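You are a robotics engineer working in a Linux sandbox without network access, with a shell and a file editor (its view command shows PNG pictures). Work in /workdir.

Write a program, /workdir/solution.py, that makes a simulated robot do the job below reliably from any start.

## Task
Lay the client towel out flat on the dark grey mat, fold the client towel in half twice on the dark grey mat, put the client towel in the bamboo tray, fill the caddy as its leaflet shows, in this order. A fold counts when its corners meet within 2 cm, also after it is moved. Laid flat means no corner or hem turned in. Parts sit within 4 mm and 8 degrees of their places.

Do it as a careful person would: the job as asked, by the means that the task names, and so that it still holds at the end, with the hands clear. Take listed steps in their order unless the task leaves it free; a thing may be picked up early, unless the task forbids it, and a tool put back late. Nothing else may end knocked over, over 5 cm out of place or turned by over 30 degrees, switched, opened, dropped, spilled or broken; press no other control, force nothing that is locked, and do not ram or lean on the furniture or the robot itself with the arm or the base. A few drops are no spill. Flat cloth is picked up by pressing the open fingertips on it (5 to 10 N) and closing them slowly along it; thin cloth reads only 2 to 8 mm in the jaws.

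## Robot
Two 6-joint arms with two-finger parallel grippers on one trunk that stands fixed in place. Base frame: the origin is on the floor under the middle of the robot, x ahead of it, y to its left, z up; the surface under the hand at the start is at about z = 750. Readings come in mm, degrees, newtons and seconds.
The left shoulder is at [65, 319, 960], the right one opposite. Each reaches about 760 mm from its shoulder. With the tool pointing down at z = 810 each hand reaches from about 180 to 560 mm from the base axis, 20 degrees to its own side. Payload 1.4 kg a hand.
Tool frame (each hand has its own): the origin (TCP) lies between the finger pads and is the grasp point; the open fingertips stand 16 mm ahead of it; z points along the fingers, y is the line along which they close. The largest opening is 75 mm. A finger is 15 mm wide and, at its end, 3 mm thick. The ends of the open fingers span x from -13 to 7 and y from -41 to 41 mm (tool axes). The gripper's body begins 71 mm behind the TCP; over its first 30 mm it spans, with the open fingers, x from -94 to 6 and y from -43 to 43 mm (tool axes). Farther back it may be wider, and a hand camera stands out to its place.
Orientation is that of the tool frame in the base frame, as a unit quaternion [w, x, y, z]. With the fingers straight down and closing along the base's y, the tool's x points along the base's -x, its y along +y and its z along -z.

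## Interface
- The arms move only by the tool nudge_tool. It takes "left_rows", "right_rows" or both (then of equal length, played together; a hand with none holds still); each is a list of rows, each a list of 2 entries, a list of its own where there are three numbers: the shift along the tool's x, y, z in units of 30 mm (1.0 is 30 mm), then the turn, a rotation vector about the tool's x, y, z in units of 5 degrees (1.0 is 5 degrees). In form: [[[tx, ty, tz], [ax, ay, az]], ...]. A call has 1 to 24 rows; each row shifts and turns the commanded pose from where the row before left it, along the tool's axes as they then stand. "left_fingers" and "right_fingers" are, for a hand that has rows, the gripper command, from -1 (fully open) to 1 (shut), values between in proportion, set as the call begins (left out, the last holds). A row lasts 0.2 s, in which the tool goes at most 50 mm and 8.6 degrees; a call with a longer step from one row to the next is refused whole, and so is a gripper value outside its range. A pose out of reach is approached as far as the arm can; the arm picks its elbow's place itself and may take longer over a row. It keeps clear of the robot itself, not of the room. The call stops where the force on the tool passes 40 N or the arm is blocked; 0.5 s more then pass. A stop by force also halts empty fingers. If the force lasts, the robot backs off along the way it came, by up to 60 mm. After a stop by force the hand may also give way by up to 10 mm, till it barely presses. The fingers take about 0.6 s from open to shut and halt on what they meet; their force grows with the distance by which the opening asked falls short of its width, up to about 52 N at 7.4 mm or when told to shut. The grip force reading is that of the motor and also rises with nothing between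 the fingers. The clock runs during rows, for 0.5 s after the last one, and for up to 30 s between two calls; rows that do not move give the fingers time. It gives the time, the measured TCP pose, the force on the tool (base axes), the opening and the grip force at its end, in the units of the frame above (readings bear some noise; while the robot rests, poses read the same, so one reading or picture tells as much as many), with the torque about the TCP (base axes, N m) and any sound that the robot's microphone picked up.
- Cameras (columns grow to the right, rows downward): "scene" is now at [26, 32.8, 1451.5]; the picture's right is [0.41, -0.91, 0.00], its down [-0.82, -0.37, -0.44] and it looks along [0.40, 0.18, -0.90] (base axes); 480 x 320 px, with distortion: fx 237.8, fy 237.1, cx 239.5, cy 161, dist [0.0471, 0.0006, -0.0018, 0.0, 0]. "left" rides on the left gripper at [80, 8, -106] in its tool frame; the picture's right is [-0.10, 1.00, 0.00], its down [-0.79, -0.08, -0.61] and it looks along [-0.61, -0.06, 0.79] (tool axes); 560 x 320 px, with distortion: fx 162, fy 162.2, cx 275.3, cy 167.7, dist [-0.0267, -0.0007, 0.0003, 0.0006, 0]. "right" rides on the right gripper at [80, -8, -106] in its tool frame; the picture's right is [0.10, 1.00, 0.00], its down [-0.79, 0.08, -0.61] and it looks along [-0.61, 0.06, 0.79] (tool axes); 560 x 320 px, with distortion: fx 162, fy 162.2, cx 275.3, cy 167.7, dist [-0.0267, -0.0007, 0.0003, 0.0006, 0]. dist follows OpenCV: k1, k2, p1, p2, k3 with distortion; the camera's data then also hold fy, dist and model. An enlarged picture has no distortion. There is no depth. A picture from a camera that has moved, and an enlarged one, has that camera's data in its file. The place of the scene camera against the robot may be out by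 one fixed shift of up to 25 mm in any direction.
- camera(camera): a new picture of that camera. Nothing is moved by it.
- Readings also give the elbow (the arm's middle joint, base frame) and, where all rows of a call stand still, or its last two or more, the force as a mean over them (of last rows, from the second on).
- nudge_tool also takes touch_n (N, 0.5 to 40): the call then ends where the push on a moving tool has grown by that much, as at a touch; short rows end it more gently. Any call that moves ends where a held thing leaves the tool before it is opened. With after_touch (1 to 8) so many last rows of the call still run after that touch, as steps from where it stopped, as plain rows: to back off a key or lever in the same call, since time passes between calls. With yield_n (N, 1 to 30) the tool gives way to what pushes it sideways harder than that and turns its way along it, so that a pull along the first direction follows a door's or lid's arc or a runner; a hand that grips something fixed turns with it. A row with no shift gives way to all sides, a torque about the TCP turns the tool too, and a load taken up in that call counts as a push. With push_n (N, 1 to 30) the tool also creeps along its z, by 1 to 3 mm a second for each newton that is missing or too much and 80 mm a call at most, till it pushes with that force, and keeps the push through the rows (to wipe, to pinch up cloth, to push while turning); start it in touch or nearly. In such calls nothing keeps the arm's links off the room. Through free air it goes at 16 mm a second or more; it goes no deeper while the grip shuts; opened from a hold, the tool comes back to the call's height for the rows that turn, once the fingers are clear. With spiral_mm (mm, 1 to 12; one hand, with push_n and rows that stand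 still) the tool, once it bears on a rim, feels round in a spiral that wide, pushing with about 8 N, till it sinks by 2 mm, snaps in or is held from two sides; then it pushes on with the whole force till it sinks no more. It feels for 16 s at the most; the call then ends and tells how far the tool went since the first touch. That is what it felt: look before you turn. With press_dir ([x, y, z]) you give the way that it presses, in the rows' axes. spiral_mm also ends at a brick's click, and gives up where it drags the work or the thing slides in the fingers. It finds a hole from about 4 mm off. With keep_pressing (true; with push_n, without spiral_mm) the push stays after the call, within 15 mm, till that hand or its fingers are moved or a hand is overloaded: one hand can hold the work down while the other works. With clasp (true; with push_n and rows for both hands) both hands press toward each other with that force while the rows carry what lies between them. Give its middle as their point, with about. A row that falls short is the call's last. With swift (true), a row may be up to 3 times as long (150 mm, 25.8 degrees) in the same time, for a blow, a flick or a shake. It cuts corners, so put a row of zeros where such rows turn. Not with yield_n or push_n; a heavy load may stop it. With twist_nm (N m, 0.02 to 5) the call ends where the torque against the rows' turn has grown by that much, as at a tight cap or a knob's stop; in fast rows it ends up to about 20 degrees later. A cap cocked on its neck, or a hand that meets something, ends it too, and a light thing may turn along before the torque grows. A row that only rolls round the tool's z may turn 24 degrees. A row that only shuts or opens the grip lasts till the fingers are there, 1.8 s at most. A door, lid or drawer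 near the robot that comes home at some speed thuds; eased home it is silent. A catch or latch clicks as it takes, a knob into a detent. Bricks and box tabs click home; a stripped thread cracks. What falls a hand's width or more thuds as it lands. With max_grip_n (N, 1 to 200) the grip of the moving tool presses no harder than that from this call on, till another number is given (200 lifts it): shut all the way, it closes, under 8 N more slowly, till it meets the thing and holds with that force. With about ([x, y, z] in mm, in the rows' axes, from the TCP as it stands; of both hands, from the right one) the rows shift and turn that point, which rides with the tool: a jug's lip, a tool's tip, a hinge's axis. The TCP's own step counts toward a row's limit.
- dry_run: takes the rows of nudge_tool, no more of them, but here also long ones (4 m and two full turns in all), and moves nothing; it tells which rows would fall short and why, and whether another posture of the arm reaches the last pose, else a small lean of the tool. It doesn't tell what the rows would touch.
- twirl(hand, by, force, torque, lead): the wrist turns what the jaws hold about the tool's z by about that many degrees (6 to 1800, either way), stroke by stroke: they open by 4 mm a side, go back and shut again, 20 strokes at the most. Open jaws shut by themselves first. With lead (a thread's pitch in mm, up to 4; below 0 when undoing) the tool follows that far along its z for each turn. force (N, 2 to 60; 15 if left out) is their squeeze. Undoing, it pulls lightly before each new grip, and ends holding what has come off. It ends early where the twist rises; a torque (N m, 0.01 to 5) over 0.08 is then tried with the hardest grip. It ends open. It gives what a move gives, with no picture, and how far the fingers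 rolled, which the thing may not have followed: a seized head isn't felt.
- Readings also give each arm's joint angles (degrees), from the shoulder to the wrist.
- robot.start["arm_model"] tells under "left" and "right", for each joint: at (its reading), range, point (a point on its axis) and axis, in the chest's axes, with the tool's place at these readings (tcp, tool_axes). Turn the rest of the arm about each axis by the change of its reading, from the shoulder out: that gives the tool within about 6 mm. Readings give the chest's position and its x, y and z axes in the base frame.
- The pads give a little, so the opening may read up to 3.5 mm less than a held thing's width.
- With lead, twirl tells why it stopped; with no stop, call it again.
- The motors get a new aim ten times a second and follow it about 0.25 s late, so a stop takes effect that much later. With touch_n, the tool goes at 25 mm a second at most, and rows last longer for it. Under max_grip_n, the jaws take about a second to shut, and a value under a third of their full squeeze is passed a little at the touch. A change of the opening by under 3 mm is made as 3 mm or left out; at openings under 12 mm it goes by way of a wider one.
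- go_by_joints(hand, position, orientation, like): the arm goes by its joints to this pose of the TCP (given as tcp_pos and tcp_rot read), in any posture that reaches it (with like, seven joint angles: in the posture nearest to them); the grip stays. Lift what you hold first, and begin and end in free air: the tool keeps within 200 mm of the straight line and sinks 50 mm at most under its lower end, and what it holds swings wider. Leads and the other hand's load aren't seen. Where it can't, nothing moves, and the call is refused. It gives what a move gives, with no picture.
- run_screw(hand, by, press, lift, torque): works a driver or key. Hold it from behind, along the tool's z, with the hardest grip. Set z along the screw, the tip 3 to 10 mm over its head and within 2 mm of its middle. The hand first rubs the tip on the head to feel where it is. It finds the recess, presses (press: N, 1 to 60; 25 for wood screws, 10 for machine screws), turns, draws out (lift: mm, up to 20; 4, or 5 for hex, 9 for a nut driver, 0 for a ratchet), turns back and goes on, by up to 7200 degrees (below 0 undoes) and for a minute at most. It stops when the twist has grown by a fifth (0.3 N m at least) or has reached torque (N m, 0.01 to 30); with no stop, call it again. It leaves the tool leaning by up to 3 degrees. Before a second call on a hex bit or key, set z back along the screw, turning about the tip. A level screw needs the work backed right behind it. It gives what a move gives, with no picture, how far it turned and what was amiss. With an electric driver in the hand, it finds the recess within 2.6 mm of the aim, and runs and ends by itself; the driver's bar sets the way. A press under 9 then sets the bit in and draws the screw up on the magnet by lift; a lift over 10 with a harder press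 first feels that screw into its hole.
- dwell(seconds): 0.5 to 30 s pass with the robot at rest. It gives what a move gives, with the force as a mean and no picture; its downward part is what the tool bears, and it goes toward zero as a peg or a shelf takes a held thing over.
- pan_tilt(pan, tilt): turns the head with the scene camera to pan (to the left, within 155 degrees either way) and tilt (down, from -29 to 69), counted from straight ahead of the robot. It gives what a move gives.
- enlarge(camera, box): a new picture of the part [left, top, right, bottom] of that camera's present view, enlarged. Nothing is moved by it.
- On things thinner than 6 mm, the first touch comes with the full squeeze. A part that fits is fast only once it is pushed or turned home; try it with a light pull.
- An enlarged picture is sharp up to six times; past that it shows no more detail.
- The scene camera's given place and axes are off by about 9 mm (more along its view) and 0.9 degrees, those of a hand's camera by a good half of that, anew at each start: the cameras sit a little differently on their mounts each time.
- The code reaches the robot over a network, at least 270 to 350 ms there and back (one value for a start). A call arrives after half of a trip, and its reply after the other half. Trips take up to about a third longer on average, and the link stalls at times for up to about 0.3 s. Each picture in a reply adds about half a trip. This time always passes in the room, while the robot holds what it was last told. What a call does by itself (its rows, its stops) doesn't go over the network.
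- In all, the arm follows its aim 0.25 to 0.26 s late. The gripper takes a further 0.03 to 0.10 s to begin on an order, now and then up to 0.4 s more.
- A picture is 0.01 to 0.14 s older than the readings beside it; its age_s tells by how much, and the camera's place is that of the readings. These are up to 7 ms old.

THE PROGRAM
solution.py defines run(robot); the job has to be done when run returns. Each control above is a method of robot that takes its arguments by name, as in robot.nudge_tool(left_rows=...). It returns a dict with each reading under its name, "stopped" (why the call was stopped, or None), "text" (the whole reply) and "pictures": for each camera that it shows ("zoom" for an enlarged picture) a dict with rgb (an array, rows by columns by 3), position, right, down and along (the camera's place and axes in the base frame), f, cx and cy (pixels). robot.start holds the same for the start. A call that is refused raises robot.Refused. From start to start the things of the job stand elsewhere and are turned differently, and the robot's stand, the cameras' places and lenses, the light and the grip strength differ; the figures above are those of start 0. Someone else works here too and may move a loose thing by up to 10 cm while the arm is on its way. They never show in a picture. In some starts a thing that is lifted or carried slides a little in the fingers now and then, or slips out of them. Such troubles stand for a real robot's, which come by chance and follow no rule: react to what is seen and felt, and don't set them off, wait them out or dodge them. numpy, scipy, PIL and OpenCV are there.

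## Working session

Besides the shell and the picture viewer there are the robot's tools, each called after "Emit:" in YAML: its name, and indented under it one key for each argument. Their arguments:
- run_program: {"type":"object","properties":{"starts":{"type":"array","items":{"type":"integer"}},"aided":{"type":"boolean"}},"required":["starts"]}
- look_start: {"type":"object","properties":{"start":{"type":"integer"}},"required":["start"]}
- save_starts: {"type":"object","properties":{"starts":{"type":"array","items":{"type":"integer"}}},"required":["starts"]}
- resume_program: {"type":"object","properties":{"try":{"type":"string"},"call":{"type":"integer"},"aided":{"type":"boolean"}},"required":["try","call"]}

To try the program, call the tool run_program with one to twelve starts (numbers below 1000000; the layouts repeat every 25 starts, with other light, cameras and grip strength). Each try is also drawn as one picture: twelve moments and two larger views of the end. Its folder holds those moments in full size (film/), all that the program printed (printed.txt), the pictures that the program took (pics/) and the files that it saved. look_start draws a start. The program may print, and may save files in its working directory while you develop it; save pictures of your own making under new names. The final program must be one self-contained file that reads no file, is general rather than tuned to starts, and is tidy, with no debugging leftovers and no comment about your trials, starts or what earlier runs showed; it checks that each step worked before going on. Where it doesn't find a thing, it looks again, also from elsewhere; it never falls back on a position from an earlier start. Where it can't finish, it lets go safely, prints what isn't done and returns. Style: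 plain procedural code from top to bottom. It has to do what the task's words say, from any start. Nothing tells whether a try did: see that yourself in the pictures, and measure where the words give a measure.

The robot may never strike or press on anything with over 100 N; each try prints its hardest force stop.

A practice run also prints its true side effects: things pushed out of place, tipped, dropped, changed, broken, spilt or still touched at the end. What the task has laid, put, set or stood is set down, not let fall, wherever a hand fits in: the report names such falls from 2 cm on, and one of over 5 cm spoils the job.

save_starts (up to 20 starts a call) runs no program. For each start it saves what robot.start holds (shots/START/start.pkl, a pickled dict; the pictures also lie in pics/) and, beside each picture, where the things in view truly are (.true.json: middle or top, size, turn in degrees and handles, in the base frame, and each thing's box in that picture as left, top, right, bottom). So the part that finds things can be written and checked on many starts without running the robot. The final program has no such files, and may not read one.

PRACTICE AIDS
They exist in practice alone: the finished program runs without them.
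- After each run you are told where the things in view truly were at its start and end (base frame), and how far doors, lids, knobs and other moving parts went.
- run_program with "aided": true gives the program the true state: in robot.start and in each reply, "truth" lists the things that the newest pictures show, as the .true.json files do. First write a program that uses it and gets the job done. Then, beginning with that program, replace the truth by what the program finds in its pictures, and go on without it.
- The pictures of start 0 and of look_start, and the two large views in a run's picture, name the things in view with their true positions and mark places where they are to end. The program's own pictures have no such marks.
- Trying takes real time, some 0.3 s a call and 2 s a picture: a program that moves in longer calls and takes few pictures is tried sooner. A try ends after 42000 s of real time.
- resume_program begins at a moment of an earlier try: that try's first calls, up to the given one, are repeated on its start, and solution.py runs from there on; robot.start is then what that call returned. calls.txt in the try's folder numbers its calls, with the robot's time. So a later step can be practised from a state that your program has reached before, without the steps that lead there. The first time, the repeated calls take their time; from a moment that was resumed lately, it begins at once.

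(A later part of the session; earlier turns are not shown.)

View /workdir/my/a.png

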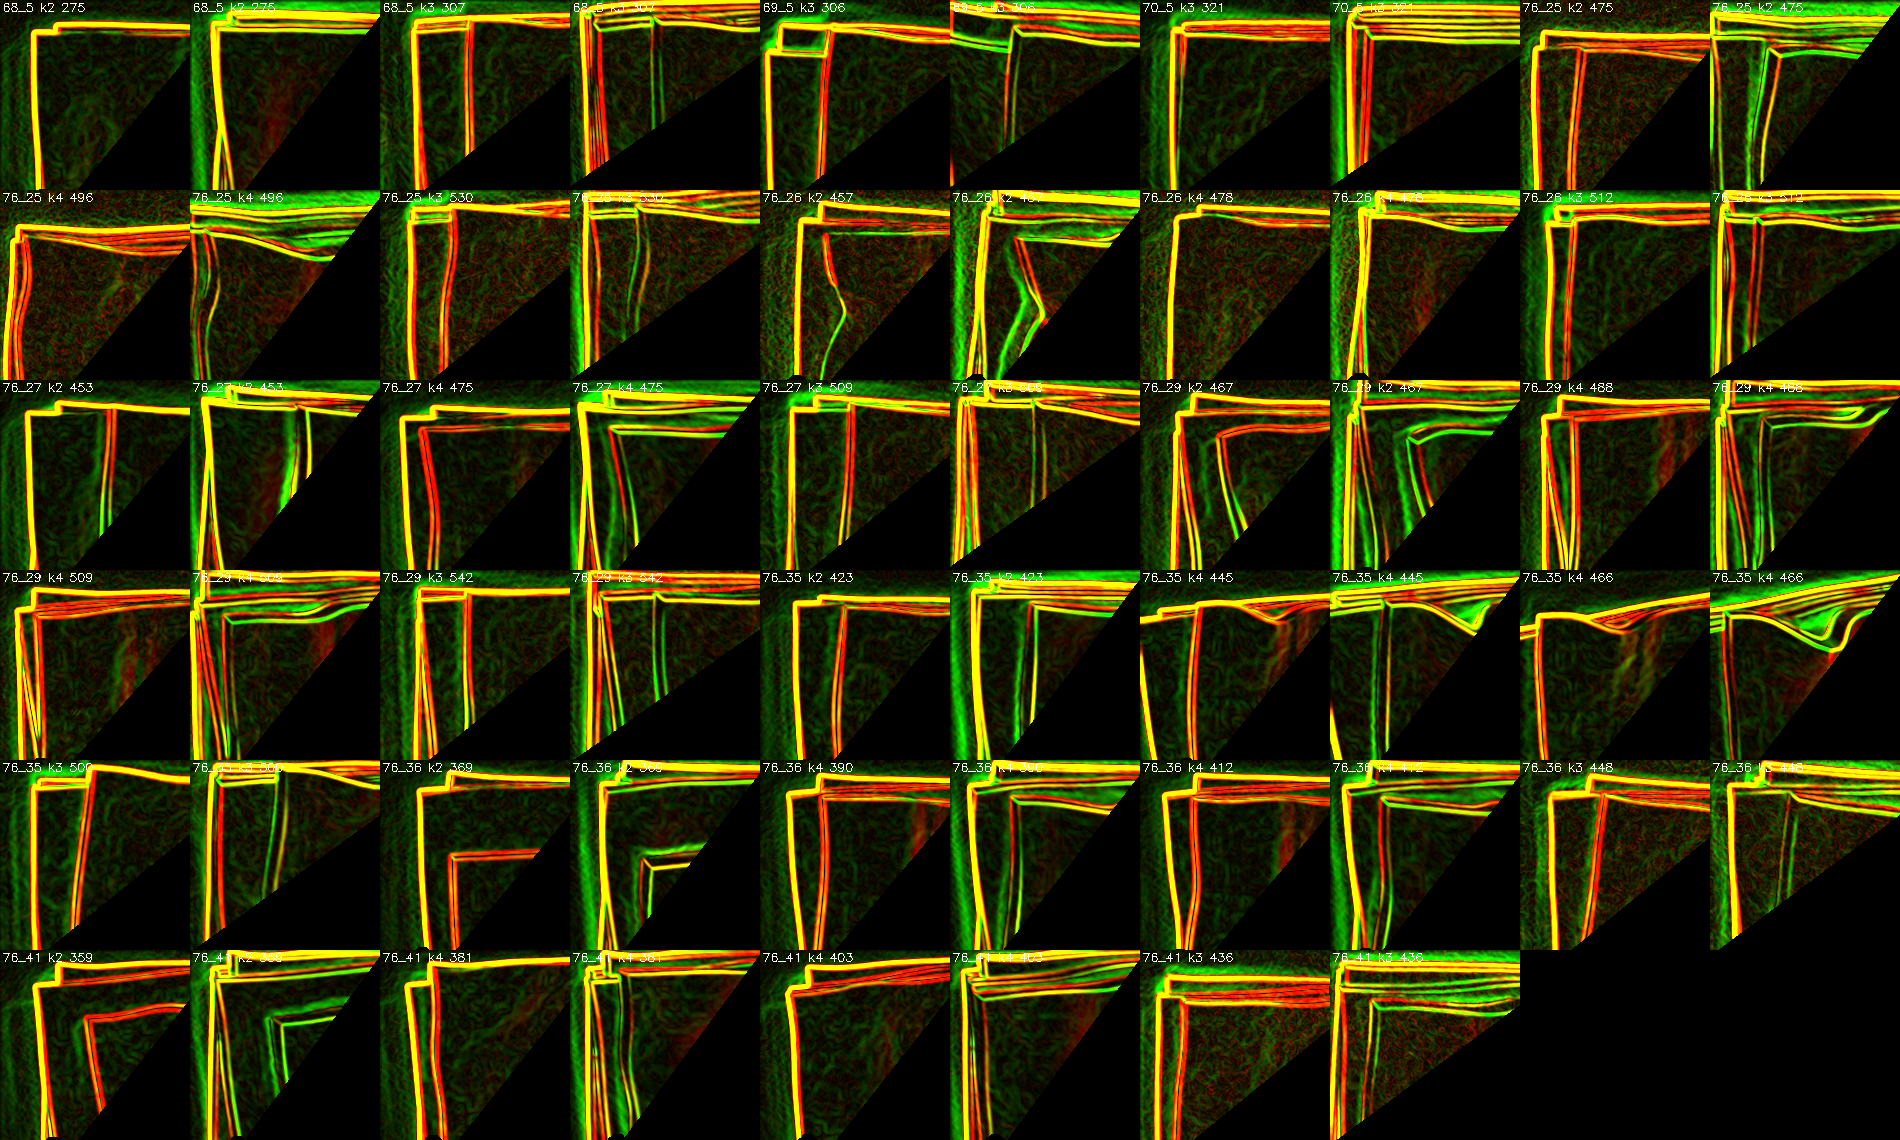

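```bash
cd /workdir && wc -l src/*.py dev/*.py && cat src/p5_towel.py
```

```text
   199 src/p1_core.py
   346 src/p2_vision.py
   282 src/p3_motion.py
    41 src/p4_grip.py
   467 src/p5_towel.py
   222 src/p6_sight.py
   304 src/p7_parts.py
    23 src/p9_main.py
     9 dev/batch1.py
    41 dev/c1.py
     7 dev/c1b.py
    13 dev/c2.py
    21 dev/c3.py
    79 dev/cad0.py
    28 dev/cal1.py
    34 dev/cal2.py
    22 dev/cal3.py
    22 dev/cal4.py
     8 dev/cal5.py
    30 dev/cal6.py
    25 dev/cal7.py
    26 dev/d1.py
    29 dev/e1.py
    10 dev/e10.py
    16 dev/e11.py
    14 dev/e12.py
    16 dev/e2.py
    20 dev/e3.py
    26 dev/e4.py
    28 dev/e5.py
    21 dev/e6.py
     6 dev/e7.py
    24 dev/e8.py
    16 dev/e9.py
    16 dev/ed.py
   119 dev/f1.py
    38 dev/g1.py
    60 dev/g2.py
    18 dev/geo.py
    13 dev/grid.py
    75 dev/hooks.py
    18 dev/k1.py
    22 dev/kset.py
     9 dev/lay.py
   106 dev/lib0.py
    12 dev/mont.py
     7 dev/montage.py
    62 dev/off.py
    21 dev/plan_all.py
    11 dev/r.py
    15 dev/r1.py
    22 dev/r_.py
    20 dev/sq.py
     6 dev/sv.py
    10 dev/t1.py
     7 dev/t10.py
     4 dev/t11.py
    22 dev/t2.py
    15 dev/t3.py
    25 dev/t4.py
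     8 dev/t5.py
     6 dev/t6.py
    12 dev/t7.py
    15 dev/t8.py
    20 dev/t9.py
    65 dev/x1.py
    60 dev/x2.py
    37 dev/x3.py
    70 dev/x4.py
     7 dev/x5.py
     7 dev/x6.py
    16 dev/x7.py
     7 dev/x8.py
    42 dev/x9.py
  3600 total

# ---------------------------------------------------------------- the towel

TOWEL_SIZE = np.array([288.0, 392.0])
INSET = 20.0  # how far inside a corner the cloth is pinched
FLAP = 29.0  # how far from an edge a ridge is pinched up


def towel_outline(view, z):
    """The towel's outline at a height, anticlockwise, with a point every mm."""
    origin = np.array([120, -520])
    ground = at_height(np.stack(np.meshgrid(np.arange(600), np.arange(1200), indexing="ij"), -1) + origin, z)
    mask = has_colour(sample(view["image"], project(view, ground)), "towel").astype(np.uint8)
    mask = biggest_patch(cv2.morphologyEx(mask, cv2.MORPH_OPEN, np.ones((3, 3), np.uint8)))
    if mask.sum() < 5000:
        raise Failed("the towel is not in sight")
    rough = max(cv2.findContours(mask.astype(np.uint8), cv2.RETR_EXTERNAL, cv2.CHAIN_APPROX_NONE)[0], key=len)
    rough = gaussian_filter1d(rough[:, 0, ::-1] + origin + 0.0, 1.5, axis=0, mode="wrap")
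    rough = rough if cv2.contourArea(rough.astype(np.float32), True) > 0 else rough[::-1]
    way = np.r_[0, np.cumsum(length(np.diff(rough, axis=0)))]
    return np.stack([np.interp(np.arange(way[-1]), way, values) for values in rough.T], 1)


def find_tips(outline):
    """The outline's pointed places, each with its angle and the heading from there into the cloth."""
    before, after = (heading((np.roll(outline, shift_by, 0) - outline).T) for shift_by in (35, -35))
    angles = (before - after) % 360
    return [{"at": outline[k], "angle": angles[k], "inward": after[k] + angles[k] / 2}
            for k in np.flatnonzero((angles < 135) & (angles == minimum_filter1d(angles, 61, mode="wrap")))]


def see_towel(tag="", z=TABLE_Z + 4, camera="scene"):
    view = look(camera)
    view = zoom(view, at_height(towel_outline(view, z)[::10, None] + 30 * SQUARE, z))
    outline = towel_outline(view, z)
    towel = {"view": view, "outline": outline, "tips": find_tips(outline),
             "share": cv2.contourArea(outline.astype(np.float32)) / TOWEL_SIZE.prod()}
    tw(tag); note("SEEN", towel["share"], [(t["at"].round().astype(int).tolist(), int(t["angle"])) for t in towel["tips"]]); save(tag, view, true_corners() if DEV["truth"] else None)  # dev
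    return towel


def hem_share(view, a, b):
    """Along how much of the way from a to b a hem shows, on the table or on top of other cloth."""
    across = direction(heading(b - a) + 90)
    strip = np.linspace(a, b, int(length(b - a) / 2))[:, None] + np.arange(-32, 33)[:, None] * across
    colours = np.nan_to_num(sample(view["image"], project(view, at_height(strip, TABLE_Z + 6))))
    shade = np.log(colours[..., 1] + 0.05) + has_colour(colours, "towel")
    edge = np.minimum(abs(np.gradient(gaussian_filter1d(shade, 1.5, axis=0), axis=1)) / 0.025, 1)
    total = np.where(abs(np.arange(-32, 33)) < 10, 0.0, -99)
    for row in edge:
        total = row + np.maximum(total, maximum_filter1d(total, 3) - 0.2)
    return total[23:42].max() / len(edge)


def free_hems(towel):
    """The long hems that show, the fullest and cleanest first: a score, the right and left tips, and whether it is a far hem."""
    found = []
    for a, b in combinations(sorted(towel["tips"], key=lambda tip: length(tip["at"] - [60, -300])), 2):
        share = length(a["at"] - b["at"]) / TOWEL_SIZE[1]
        if 0.84 < share < 1.05:
            oddness = sum(min(max(abs(tip["angle"] - 97) - 7, 0), abs(tip["angle"] - 55)) for tip in (a, b))
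            far = (towel["outline"].mean(0) - a["at"]) @ direction(heading(b["at"] - a["at"]) + 90) > 0
            found.append((hem_share(towel["view"], a["at"], b["at"]) - 3 * max(1 - share, 0) - oddness / 200, a, b, far))
    return sorted(found, key=lambda hem: -hem[0])


def corners_of(outline):
    """The four corners of a towel that lies about square to the robot: near right, far right, far left, near left."""
    angle = (cv2.minAreaRect(outline.astype(np.float32))[2] + 45) % 90 - 45
    return outline[np.argmax(outline @ direction(angle + np.array([-135, -45, 45, 135])), 0)]


def lies_flat(towel):
    """Whether the towel lies across the mat in its full size, with four square corners and straight hems."""
    corners = corners_of(towel["outline"])
    sides = length(np.roll(corners, -1, 0) - corners)
    square = [any(length(tip["at"] - corner) < 10 and 72 < tip["angle"] < 108 for tip in towel["tips"]) for corner in corners]
    dent = max(abs(cv2.pointPolygonTest(corners.astype(np.float32), point, True)) for point in towel["outline"][::3])
    note("FLAT?", corners.ravel(), sides, square, dent, beyond_edge("mat", MAT_SIZE, corners).max())  # dev
    return all(square) and all(sides > np.tile(TOWEL_SIZE, 2) - 18) and dent < 15 and beyond_edge("mat", MAT_SIZE, corners).max() < 8


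def cloth_pose(hand, xy, yaw, freedom):
    """A free pose in reach with the open fingertips on the table at xy, as upright and as near to a wished yaw as can be.

    Gives how far it is from the wish, and the pose."""
    tip, points, out = at_height(xy, TABLE_Z), gripper_points(70), outward(hand, xy)
    solids = obstacles() + [(flat_pose(S["mat"] + [0, 430, 0], TABLE_Z), [400, 200, 96])]  # wherever a part may stand
    yaw = out + wrap(yaw - out)
    error = expected_error(hand, eased(hand, leaning_pose(tip, out, ahead=16)))[0]
    options = [(abs(extra) + 1.5 * abs(pitch) + 0.1 * abs(yaw + extra - out), yaw + extra, pitch)
               for extra in range(-freedom, freedom + 1, 10) for pitch in range(-20, 41, 5) if abs(yaw + extra - out) < 140]
    for cost, angle, pitch in sorted(options):
        T = leaning_pose(tip, angle, pitch * direction(angle), 16)
        if (T[0, 3] - error[0] > 172 + 57 * abs(direction(angle)[1]) and clearance(apply(T, points), solids) > 6
                and all(solve_arm(hand, offset(shifted(T, z * UP), -error))[1] > 6 for z in (-10, 60))):
            return cost, T
    return np.inf, None


def plan_pinch(hand, start, yaw, end, rotation, freedom=90):
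    """The poses in which a hand pinches the cloth at start, square to yaw, and lets it go at end after turning by about rotation."""
    plans = []
    for wish in (yaw, yaw + 180):
        cost, first = cloth_pose(hand, start, wish, freedom)
        if first is not None:
            more, last = cloth_pose(hand, end, yaw_and_lean(hand, first)[0] + rotation, 2 * freedom)
            plans.append((cost + 0.7 * more, first, last))
    cost, first, last = min(plans, key=lambda plan: plan[0], default=(np.inf, None, None))
    if cost == np.inf:
        raise Failed("the %s hand has no room at the towel" % hand)
    return first, last


def pinch(hand, T, width=70, thickness=5, push=7):
    """Press the open fingertips on the cloth and close them along it. Gives where they came down."""
    travel(hand, shifted(T, 90 * UP), width=75)
    locate_hand(look(hand))
    move({hand: shifted(T, (17 + thickness) * UP)}, width=width, soft=True)
    settle([hand], 2)
    move({hand: shifted(T, -12 * UP)}, step=4, touch_n=push - 1)
    a = difference(T, hand_pose(hand))[:3]  # dev
    down = (-T[2, :3]).tolist()
    shift([hand], 0, hold=3, push_n=push, press_dir=down, keep_pressing=True)
    spot = fingertips(hand)[:2]
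    b = difference(T, hand_pose(hand))[:3]  # dev
    shift([hand], 0, hold=7, width=0, push_n=push, press_dir=down, max_grip_n=200)
    note("pinch", hand, T[:3, 3], yaw_and_lean(hand, T), a, b, "shut", difference(T, hand_pose(hand))[:3], "w", opening(hand))  # dev
    return spot


def holds_cloth(hand):
    return 0.8 < opening(hand) < 25


def check_hold(hands):
    for hand in hands:
        if not holds_cloth(hand):
            raise Failed("the %s hand has no hold on the towel" % hand)


def inside(tip):
    return tip["at"] + INSET * direction(tip["inward"])


def fingertips(hand):
    return apply(hand_pose(hand), [0, 0, 16])


def aloft(hand, xy, height, yaw, lean=(0, 0)):
    """A pose in reach with the fingertips at a height over the table."""
    return eased(hand, leaning_pose(at_height(xy, TABLE_Z + height), outward(hand, xy) + wrap(yaw - outward(hand, xy)), lean, 16))


def let_go(hands, width):
    shift(hands, 0, hold=2, width=width)
    shift(hands, 50 * UP, step=15)


def smooth_down(hands, width):
    """Set the pinched cloth down and stroke the fingertips lightly apart on it, which takes the ridge out."""
    for hand in hands:
        shift([hand], -25 * UP, step=4, touch_n=5)
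        for gap in (None, 0.35 * width, 0.7 * width, width):
            shift([hand], 0, hold=2, width=gap, push_n=5, press_dir=(-S["goal"][hand][2, :3]).tolist())
    shift(hands, 50 * UP, step=15)


def lay_out(lasts, stations):
    """Lift the towel till it hangs from the hands and draw it down through stations: distances beyond their last poses, and heights."""
    hands, (run_in, depth) = list(lasts), stations[0]
    first, last = ({hand: yaw_and_lean(hand, poses[hand]) for hand in hands} for poses in (S["goal"], lasts))
    starts, ends = (np.array([apply(poses[hand], [0, 0, 16])[:2] for hand in hands]) for poses in (S["goal"], lasts))
    was, along = starts[-1] - starts[0], ends[-1] - ends[0]
    before = np.r_[starts.mean(0), length(was), heading(along) + wrap(heading(was) - heading(along))]
    after = np.r_[ends.mean(0) + [1.04 * run_in, 0], length(along), heading(along)]
    paths = {hand: [raised(hand, S["goal"][hand], TABLE_Z + 70)] for hand in hands}
    for share, height in ((0, 0.75 * depth), (0, depth + 26), (1 / 3, depth + 36), (2 / 3, depth + 36), (1, depth + 20)):
        x, y, span, angle = before + share * (after - before)
        for hand, sign in zip(hands, (-1, 1)):
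            yaw, *lean = first[hand] + share * (last[hand] - first[hand])
            paths[hand].append(aloft(hand, [x, y] + sign * span / 2 * direction(angle), height, yaw, lean))
    move(paths, step=20, hold=6)
    v = look("scene"); tw("sheet"); save("sheet", v)  # dev
    check_hold(hands)
    move({hand: [aloft(hand, end + [ahead, 0], height, last[hand][0], last[hand][1:]) for ahead, height in stations]
          for hand, end in zip(hands, ends)}, step=18, soft=True)
    settle(hands, 3, 2)


def work_edge():
    """The right end of the room that it takes to spread the towel."""
    return min(-50, S["mat"][1] - 290)


def across_mat(x, inset, span):
    """Where the right and the left hand hold the towel when it lies across the mat, clear of the caddy."""
    y = S["mat"][1] - MAT_SIZE[1] / 2
    y = np.clip(box_around("caddy", 0)[:, 1].min() - TOWEL_SIZE[1] - 15, y + 5, y + 20)
    return np.array([[0, 0], [0, span]]) + [S["mat"][0] + x, y + inset]


def spread_by_diagonal(towel, attempt):
    """Hang the towel from one corner, take the lowest corner too and lay it down as a triangle, where a whole hem lies free."""
    middle, y, way = towel["outline"].mean(0), work_edge(), direction(60)
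    tips = [tip for tip in towel["tips"] if cloth_pose("left", inside(tip), tip["inward"], 180)[1] is not None]
    if not tips:
        raise Failed("no corner of the towel is in reach")
    tips.sort(key=lambda tip: tip["angle"] - length(tip["at"] - middle) - tip["at"] @ [.5, .15])
    tip = tips[attempt // 2 % len(tips)]
    first, left = plan_pinch("left", inside(tip), tip["inward"], (S["stand"] + 270, y + 455), -85 - tip["inward"])
    pinch("left", first)
    check_hold(["left"])
    yaw, foot = yaw_and_lean("left", first)[0], np.array([305, y + 30])
    over = np.clip(middle + [60, 0], [330, 0], [480, S["mat"][1]])
    trailing = np.clip(yaw_and_lean("left", left)[0] - 30, -110, 65)
    move({"left": [raised("left", S["goal"]["left"], TABLE_Z + 80), aloft("left", over, 300, yaw), aloft("left", over, 510, yaw)]}, step=25)
    check_hold(["left"])
    move({"left": aloft("left", foot, 510, trailing)}, step=15, hold=5)
    move({"left": [aloft("left", foot + far * way, height, trailing) for far, height in ((0, 460), (220, 300), (390, 220))]}, step=20, hold=2)
    check_hold(["left"])
    tip = min(see_towel("tail")["tips"], key=lambda tip: tip["at"] @ way)
    first, right = plan_pinch("right", inside(tip), tip["inward"], (S["stand"] + 300, y + 10), 95 - tip["inward"])
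    pinch("right", first)
    check_hold(["right"])
    lay_out({"right": right, "left": left}, [(240, 230), (195, 200), (60, 50), (20, 24), (0, 16)])
    smooth_down(list(SIDE), 70)


def spread_by_corners(right, left):
    """Take the towel by the two ends of a long hem and lay it out across the mat."""
    hem = inside(left) - inside(right)
    ends = across_mat(-130, 0.7 * INSET, min(length(hem) + 15, TOWEL_SIZE[1] - 1.6 * INSET))
    plans = {hand: plan_pinch(hand, inside(tip), tip["inward"], end, wrap(90 - heading(hem)))
             for hand, tip, end in zip(("right", "left"), (right, left), ends)}
    for hand, (first, _) in plans.items():
        pinch(hand, first)
        check_hold([hand])
    lay_out({hand: last for hand, (_, last) in plans.items()}, [(305, 290), (255, 260), (60, 50), (20, 24), (0, 16)])
    smooth_down(list(SIDE), 70)


def edge_point(outline, near, inward):
    """Where the towel begins on the line that runs through a point at its edge with the heading inward."""
    local = (outline - near) @ direction(inward + np.array([0, 90]))
    return near + np.clip(local[abs(local[:, 1]) < 6, 0].min(initial=12), -12, 12) * direction(inward)


def ridge_poses(outline, right, left):
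    """The poses in which the hands pinch up a ridge along the far hem, next to its corners; None if one has no room."""
    along, poses = heading(left - right), {}
    for hand, corner in (("right", right), ("left", left)):
        edge = edge_point(outline, corner - 23 * SIDE[hand] * direction(along), along + 90)
        poses[hand] = cloth_pose(hand, edge + FLAP * direction(along + 90), along + 90 + 90 * SIDE[hand], 0)[1]
    return None if any(T is None for T in poses.values()) else poses


def spread_by_hem(poses):
    """Lay the towel out anew, the same way up, by a ridge along its far hem. That leaves the corners smooth."""
    spots = []
    for hand, T in poses.items():
        spots.append(pinch(hand, T, 46))
        if opening(hand) < 2.3:
            raise Failed("the %s hand pinched up no ridge" % hand)
    lasts = {}
    for hand, end in zip(poses, across_mat(112, 23, max(length(spots[1] - spots[0]), 342))):
        last = cloth_pose(hand, end, -90 * SIDE[hand], 0)[1]
        lasts[hand] = aloft(hand, end, 0, -90 * SIDE[hand]) if last is None else last
        note("hem end", hand, last is None, yaw_and_lean(hand, lasts[hand]))  # dev
    lay_out(lasts, [(-270, 283), (-215, 250), (-55, 60), (0, 28), (0, 16)])
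    smooth_down(list(SIDE), 46)


def put_towel_down(trouble):
    """After a mishap: lay down on the mat what the hands still hold of the towel."""
    hands = [hand for hand in SIDE if holds_cloth(hand) and fingertips(hand)[2] > TABLE_Z + 40]
    if hands:
        height = min(fingertips(hand)[2] for hand in hands) - TABLE_Z
        rows = {"right": work_edge() + 130, "left": work_edge() + 330}
        move({hand: [aloft(hand, (x, rows[hand]), z, 20) for x, z in ((400, min(height, 350)), (280, 25))] for hand in hands}, step=16)
    back_off(trouble)


def spread_towel():
    """Lay the towel out flat on the mat. Gives it as it is seen there."""
    hem_tries, mishaps, poses = 0, 0, None
    for _ in range(22):
        park()
        towel = see_towel("state")
        if lies_flat(towel):
            return towel
        hems = free_hems(towel) if towel["share"] > (0.7 if hem_tries else 0.35) and hem_tries < 6 else []
        note("hems", [(round(s, 2), a["at"].round(), b["at"].round()) for s, a, b, _ in hems[:3]])  # dev
        hem_tries = hem_tries + 1 if hems and hems[0][0] > 0.3 else 0
        try:
            if not hem_tries:
                spread_by_diagonal(towel, mishaps)
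                continue
            _, right, left, far = max(hems, key=lambda hem: hem[0] + 0.3 * hem[3])
            poses = ridge_poses(towel["outline"], right["at"], left["at"]) if far and towel["share"] > 0.7 and not poses else None
            note("LAY", "hem" if poses else "corners", far)  # dev
            if poses:
                spread_by_hem(poses)
            else:
                spread_by_corners(right, left)
        except Failed as trouble:
            hem_tries, mishaps = 2 * hem_tries, mishaps + 1
            put_towel_down(trouble)
    raise Failed("the towel does not lie flat")


def fold_lengthwise(towel):
    """Lift the towel by the middles of its short hems, so that its halves hang together, and lay it down open side first."""
    corners = corners_of(towel["outline"])
    near, far = corners[[0, 3]], corners[[1, 2]]
    middles = near + DEV.get("half", 145) * unit(far - near)
    along = heading(middles[1] - middles[0])
    spots = [edge_point(towel["outline"], middle, inward) + 22 * direction(inward) for middle, inward in zip(middles, (along, along + 180))]
    plans = {hand: plan_pinch(hand, spot, along, end, 90 - along, 0)
             for hand, spot, end in zip(("right", "left"), spots, across_mat(50, 22, length(spots[1] - spots[0])))}
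    for hand, (first, _) in plans.items():
        pinch(hand, first, 60)
        check_hold([hand])
    lay_out({hand: last for hand, (_, last) in plans.items()}, [(-202, 135), (-100, 105), (-60, 50), (-20, 20), (0, 12)])
    let_go(list(plans), 50)


def end_of(strip, sign):
    """A point on the right (sign -1) or left (1) end of the folded towel, some way in from its open side; and its yaw."""
    outline = strip["outline"]
    corner = outline[np.argmax(outline @ [-1, sign])]
    edge = outline[(abs(outline[:, 0] - corner[0]) < 25) & (abs(sign * (corner[1] - outline[:, 1]) - 70) < 50)]
    if len(edge) < 50:
        raise Failed("the folded towel has no straight side")
    slope, base = np.polyfit(edge[:, 1], edge[:, 0], 1)
    yaw = -np.degrees(np.arctan(slope))
    axes = direction(yaw + np.array([0, 90]))
    local, depth = outline @ axes, base * axes[0, 0] + 55
    return axes @ [depth, sign * (sign * local[abs(local[:, 0] - depth + 15) < 25, 1]).max()], yaw


def fold_crosswise(strip):
    """Pinch the strip's right end and turn it over on to the left end like a page. The opening fingers stroke it out."""
    start, yaw = end_of(strip, -1)
    way = direction(yaw + 90)
    pinch("left", aloft("left", start + 40 * way, 0, yaw))
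    move({"left": [aloft("left", start + far * way, height, yaw) for far, height in ((45, 40), (85, 100), (150, 122), (185, 122))]}, step=14)
    check_hold(["left"])
    end, yaw = end_of(see_towel("mid", TABLE_Z + 7, "left"), 1)
    note("ENDS", start, end, yaw, "w", opening("left"))  # dev
    way = direction(yaw + 90)
    move({"left": [aloft("left", end - short * way, height, yaw) for short, height in ((135, 95), (95, 58), (80, 30))]}, step=14, soft=True)
    settle(["left"], 2)
    check_hold(["left"])
    hv("laid", "left"); gaps("f2laid")  # dev
    shift(["left"], at_height(32 * way, 0), step=11, width=75, hold=2)
    shift(["left"], at_height(45 * way, 4), step=8)
    gaps("f2open")  # dev
    move({"left": [aloft("left", end - short * way, 70, yaw) for short in (10, 138)]}, step=25)
    move({"left": aloft("left", end - 138 * way, 27, yaw)}, width=0, soft=True)
    settle(["left"])
    move({"left": [aloft("left", end - short * way, height, yaw) for short, height in ((60, 27), (20, 50))]}, step=8)


def pinch_top_layer(hand, spot, yaw):
    """Pinch up the folded towel's top layer alone."""
    width = 32
    for attempt in range(5):
        pinch(hand, aloft(hand, spot + 4 * attempt * direction(yaw - 70), 0, yaw), width, 25, 3)
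        if 2 < opening(hand) < 6:
            return
        width += 6 if opening(hand) < 6 else -6
        let_go([hand], 40)
    raise Failed("the towel's top layer could not be pinched")


def tug_top_layer(hand, corner, yaw, by):
    """Draw the top layer's corner along; the outer layer comes short by its longer way round the fold."""
    way = direction(yaw + 90)
    pinch_top_layer(hand, corner - 33 * way + 26 * direction(yaw), yaw)
    shift([hand], 14 * UP, step=7)
    shift([hand], at_height(by + 4 * way, 0), step=5)
    shift([hand], at_height(15 * way, 0), step=5, width=32, hold=2)
    shift([hand], 40 * UP, step=12)


def slide_tray(place):
    """Take the tray by one of its long rims, and slide and turn it to a place. It turns most where it is farthest right."""
    def grip(at, z, inward=0):
        return leaning_pose(apply(flat_pose(at, z), [0, 3 + inward - TRAY_SIZE[1] / 2, 0]), at[2], ahead=16)

    S["regions"].pop("tray", None)
    for tolerance in (15, 15, 20, 30, 35):
        travel("right", grip(S["tray"], TABLE_Z + 160, 70), width=75)
        find_again(look("right"), "tray")
        if length((S["tray"] - place) * [1, 1, 2]) < tolerance:
            return
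        move({"right": [grip(S["tray"], TABLE_Z + z) for z in (60, 30)]}, width=32, soft=True)
        settle(["right"], 2)
        move({"right": grip(S["tray"], TABLE_Z - 12)}, step=4, touch_n=6)
        z = fingertips("right")[2] + 3
        move({"right": grip(S["tray"], z)}, width=0, hold=4, max_grip_n=200)
        note("tray", S["tray"], place, z, opening("right"))  # dev
        if 1 < opening("right") < 15:
            way = place - S["tray"]
            move({"right": [grip(S["tray"] + way * [k, k, k + np.sign(way[1]) * k * (1 - k)], z) for k in np.linspace(0.1, 1, 10)]}, step=14, hold=1)
            S["tray"] = np.array(place)
        let_go(["right"], 30)
    raise Failed("the tray could not be slid")


def make_room():
    """Slide the tray off the mat for the time that the towel is spread, and turn it to take the folded towel lengthwise."""
    S["tray_home"] = S["tray"]
    slide_tray(np.array([S["mat"][0], work_edge() - 50 - TRAY_SIZE[0] / 2, 90]))


def frame_around(outline):
    """The middle, the size (across, along) and the yaw of the towel, where it lies about square to the robot."""
    yaw = (cv2.minAreaRect(outline.astype(np.float32))[2] + 45) % 90 - 45
    axes = direction(yaw + np.array([0, 90]))
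    local = outline @ axes
    return axes @ (local.min(0) + local.max(0)) / 2, np.ptp(local, axis=0), yaw


def scoop_pose(xy, height, yaw, lean, width):
    """The tool leaning square to yaw with one finger over the other, the lower fingertip at xy and a height over the table."""
    T = leaning_pose(at_height(xy, TABLE_Z + height), yaw, lean * direction(yaw + 90), 16)
    return shifted(T, width / 2 * T[:3, 1])


def load_tray(stack):
    """Grip the folded towel by the bulge of its last fold, draw it over the tray's rim and set it down there."""
    middle, size, yaw = frame_around(stack["outline"])
    way = direction(yaw + 90)
    aside = size[0] / 2 - 30
    fold = middle - size[1] / 2 * way - aside * direction(yaw)
    travel("right", scoop_pose(fold - 25 * way, 60, yaw, 55, 55), width=55)
    locate_hand(look("right"))
    move({"right": scoop_pose(fold - 15 * way, 14, yaw, 55, 55)}, soft=True)
    settle(["right"], 2)
    move({"right": scoop_pose(fold - 15 * way, -12, yaw, 55, 55)}, step=4, touch_n=6)
    height = difference(scoop_pose(fold, 0, yaw, 55, 55), hand_pose("right"))[2]
    move({"right": [scoop_pose(fold + depth * way, height, yaw, 55, 55) for depth in (-15, 14)]}, step=5, hold=1)
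    for depth, width in ((15, 43), (22, 31), (29, 20), (35, 8)):
        move({"right": scoop_pose(fold + depth * way, height + 1, yaw, 55, width)}, width=width)
    shift(["right"], 0, hold=3, width=0, max_grip_n=200)
    note("scoop", fold, size, yaw, height, "w", opening("right"))  # dev
    check_hold(["right"])
    end = S["tray"][:2] - [aside, 87]
    move({"right": [scoop_pose(fold + 15 * way, 45, yaw, 55, 8), scoop_pose(end + [0, 275], 48, 0, 50, 8),
                    scoop_pose(end + [0, 30], 45, 0, 50, 8), scoop_pose(end, 10, 0, 45, 8)]}, step=12, soft=True)
    check_hold(["right"])
    move({"right": scoop_pose(end, 10, 0, 45, 50)}, width=50, hold=1)
    move({"right": [scoop_pose(end - [0, 27], z, 0, 35, 50) for z in (16, 60)]}, step=8)


def shake_out(towel):
    """Lift a badly folded towel by its top layer alone, so that it falls open, and lay it on the mat."""
    middle, corner = towel["outline"].mean(0), corners_of(towel["outline"])[3]
    hand = "right" if corner[1] < 60 else "left"
    spot = corner + 55 * unit(middle - corner)
    pinch_top_layer(hand, spot, 0)
    y = work_edge() + 170 + 70 * SIDE[hand]
    path = ((spot, 120), (middle, 470), ((340, y - 60), 470), ((360, y), 300), ((400, y + 130), 20))
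    move({hand: [aloft(hand, xy, height, outward(hand, xy)) for xy, height in path]}, step=20)
    let_go([hand], 50)
```

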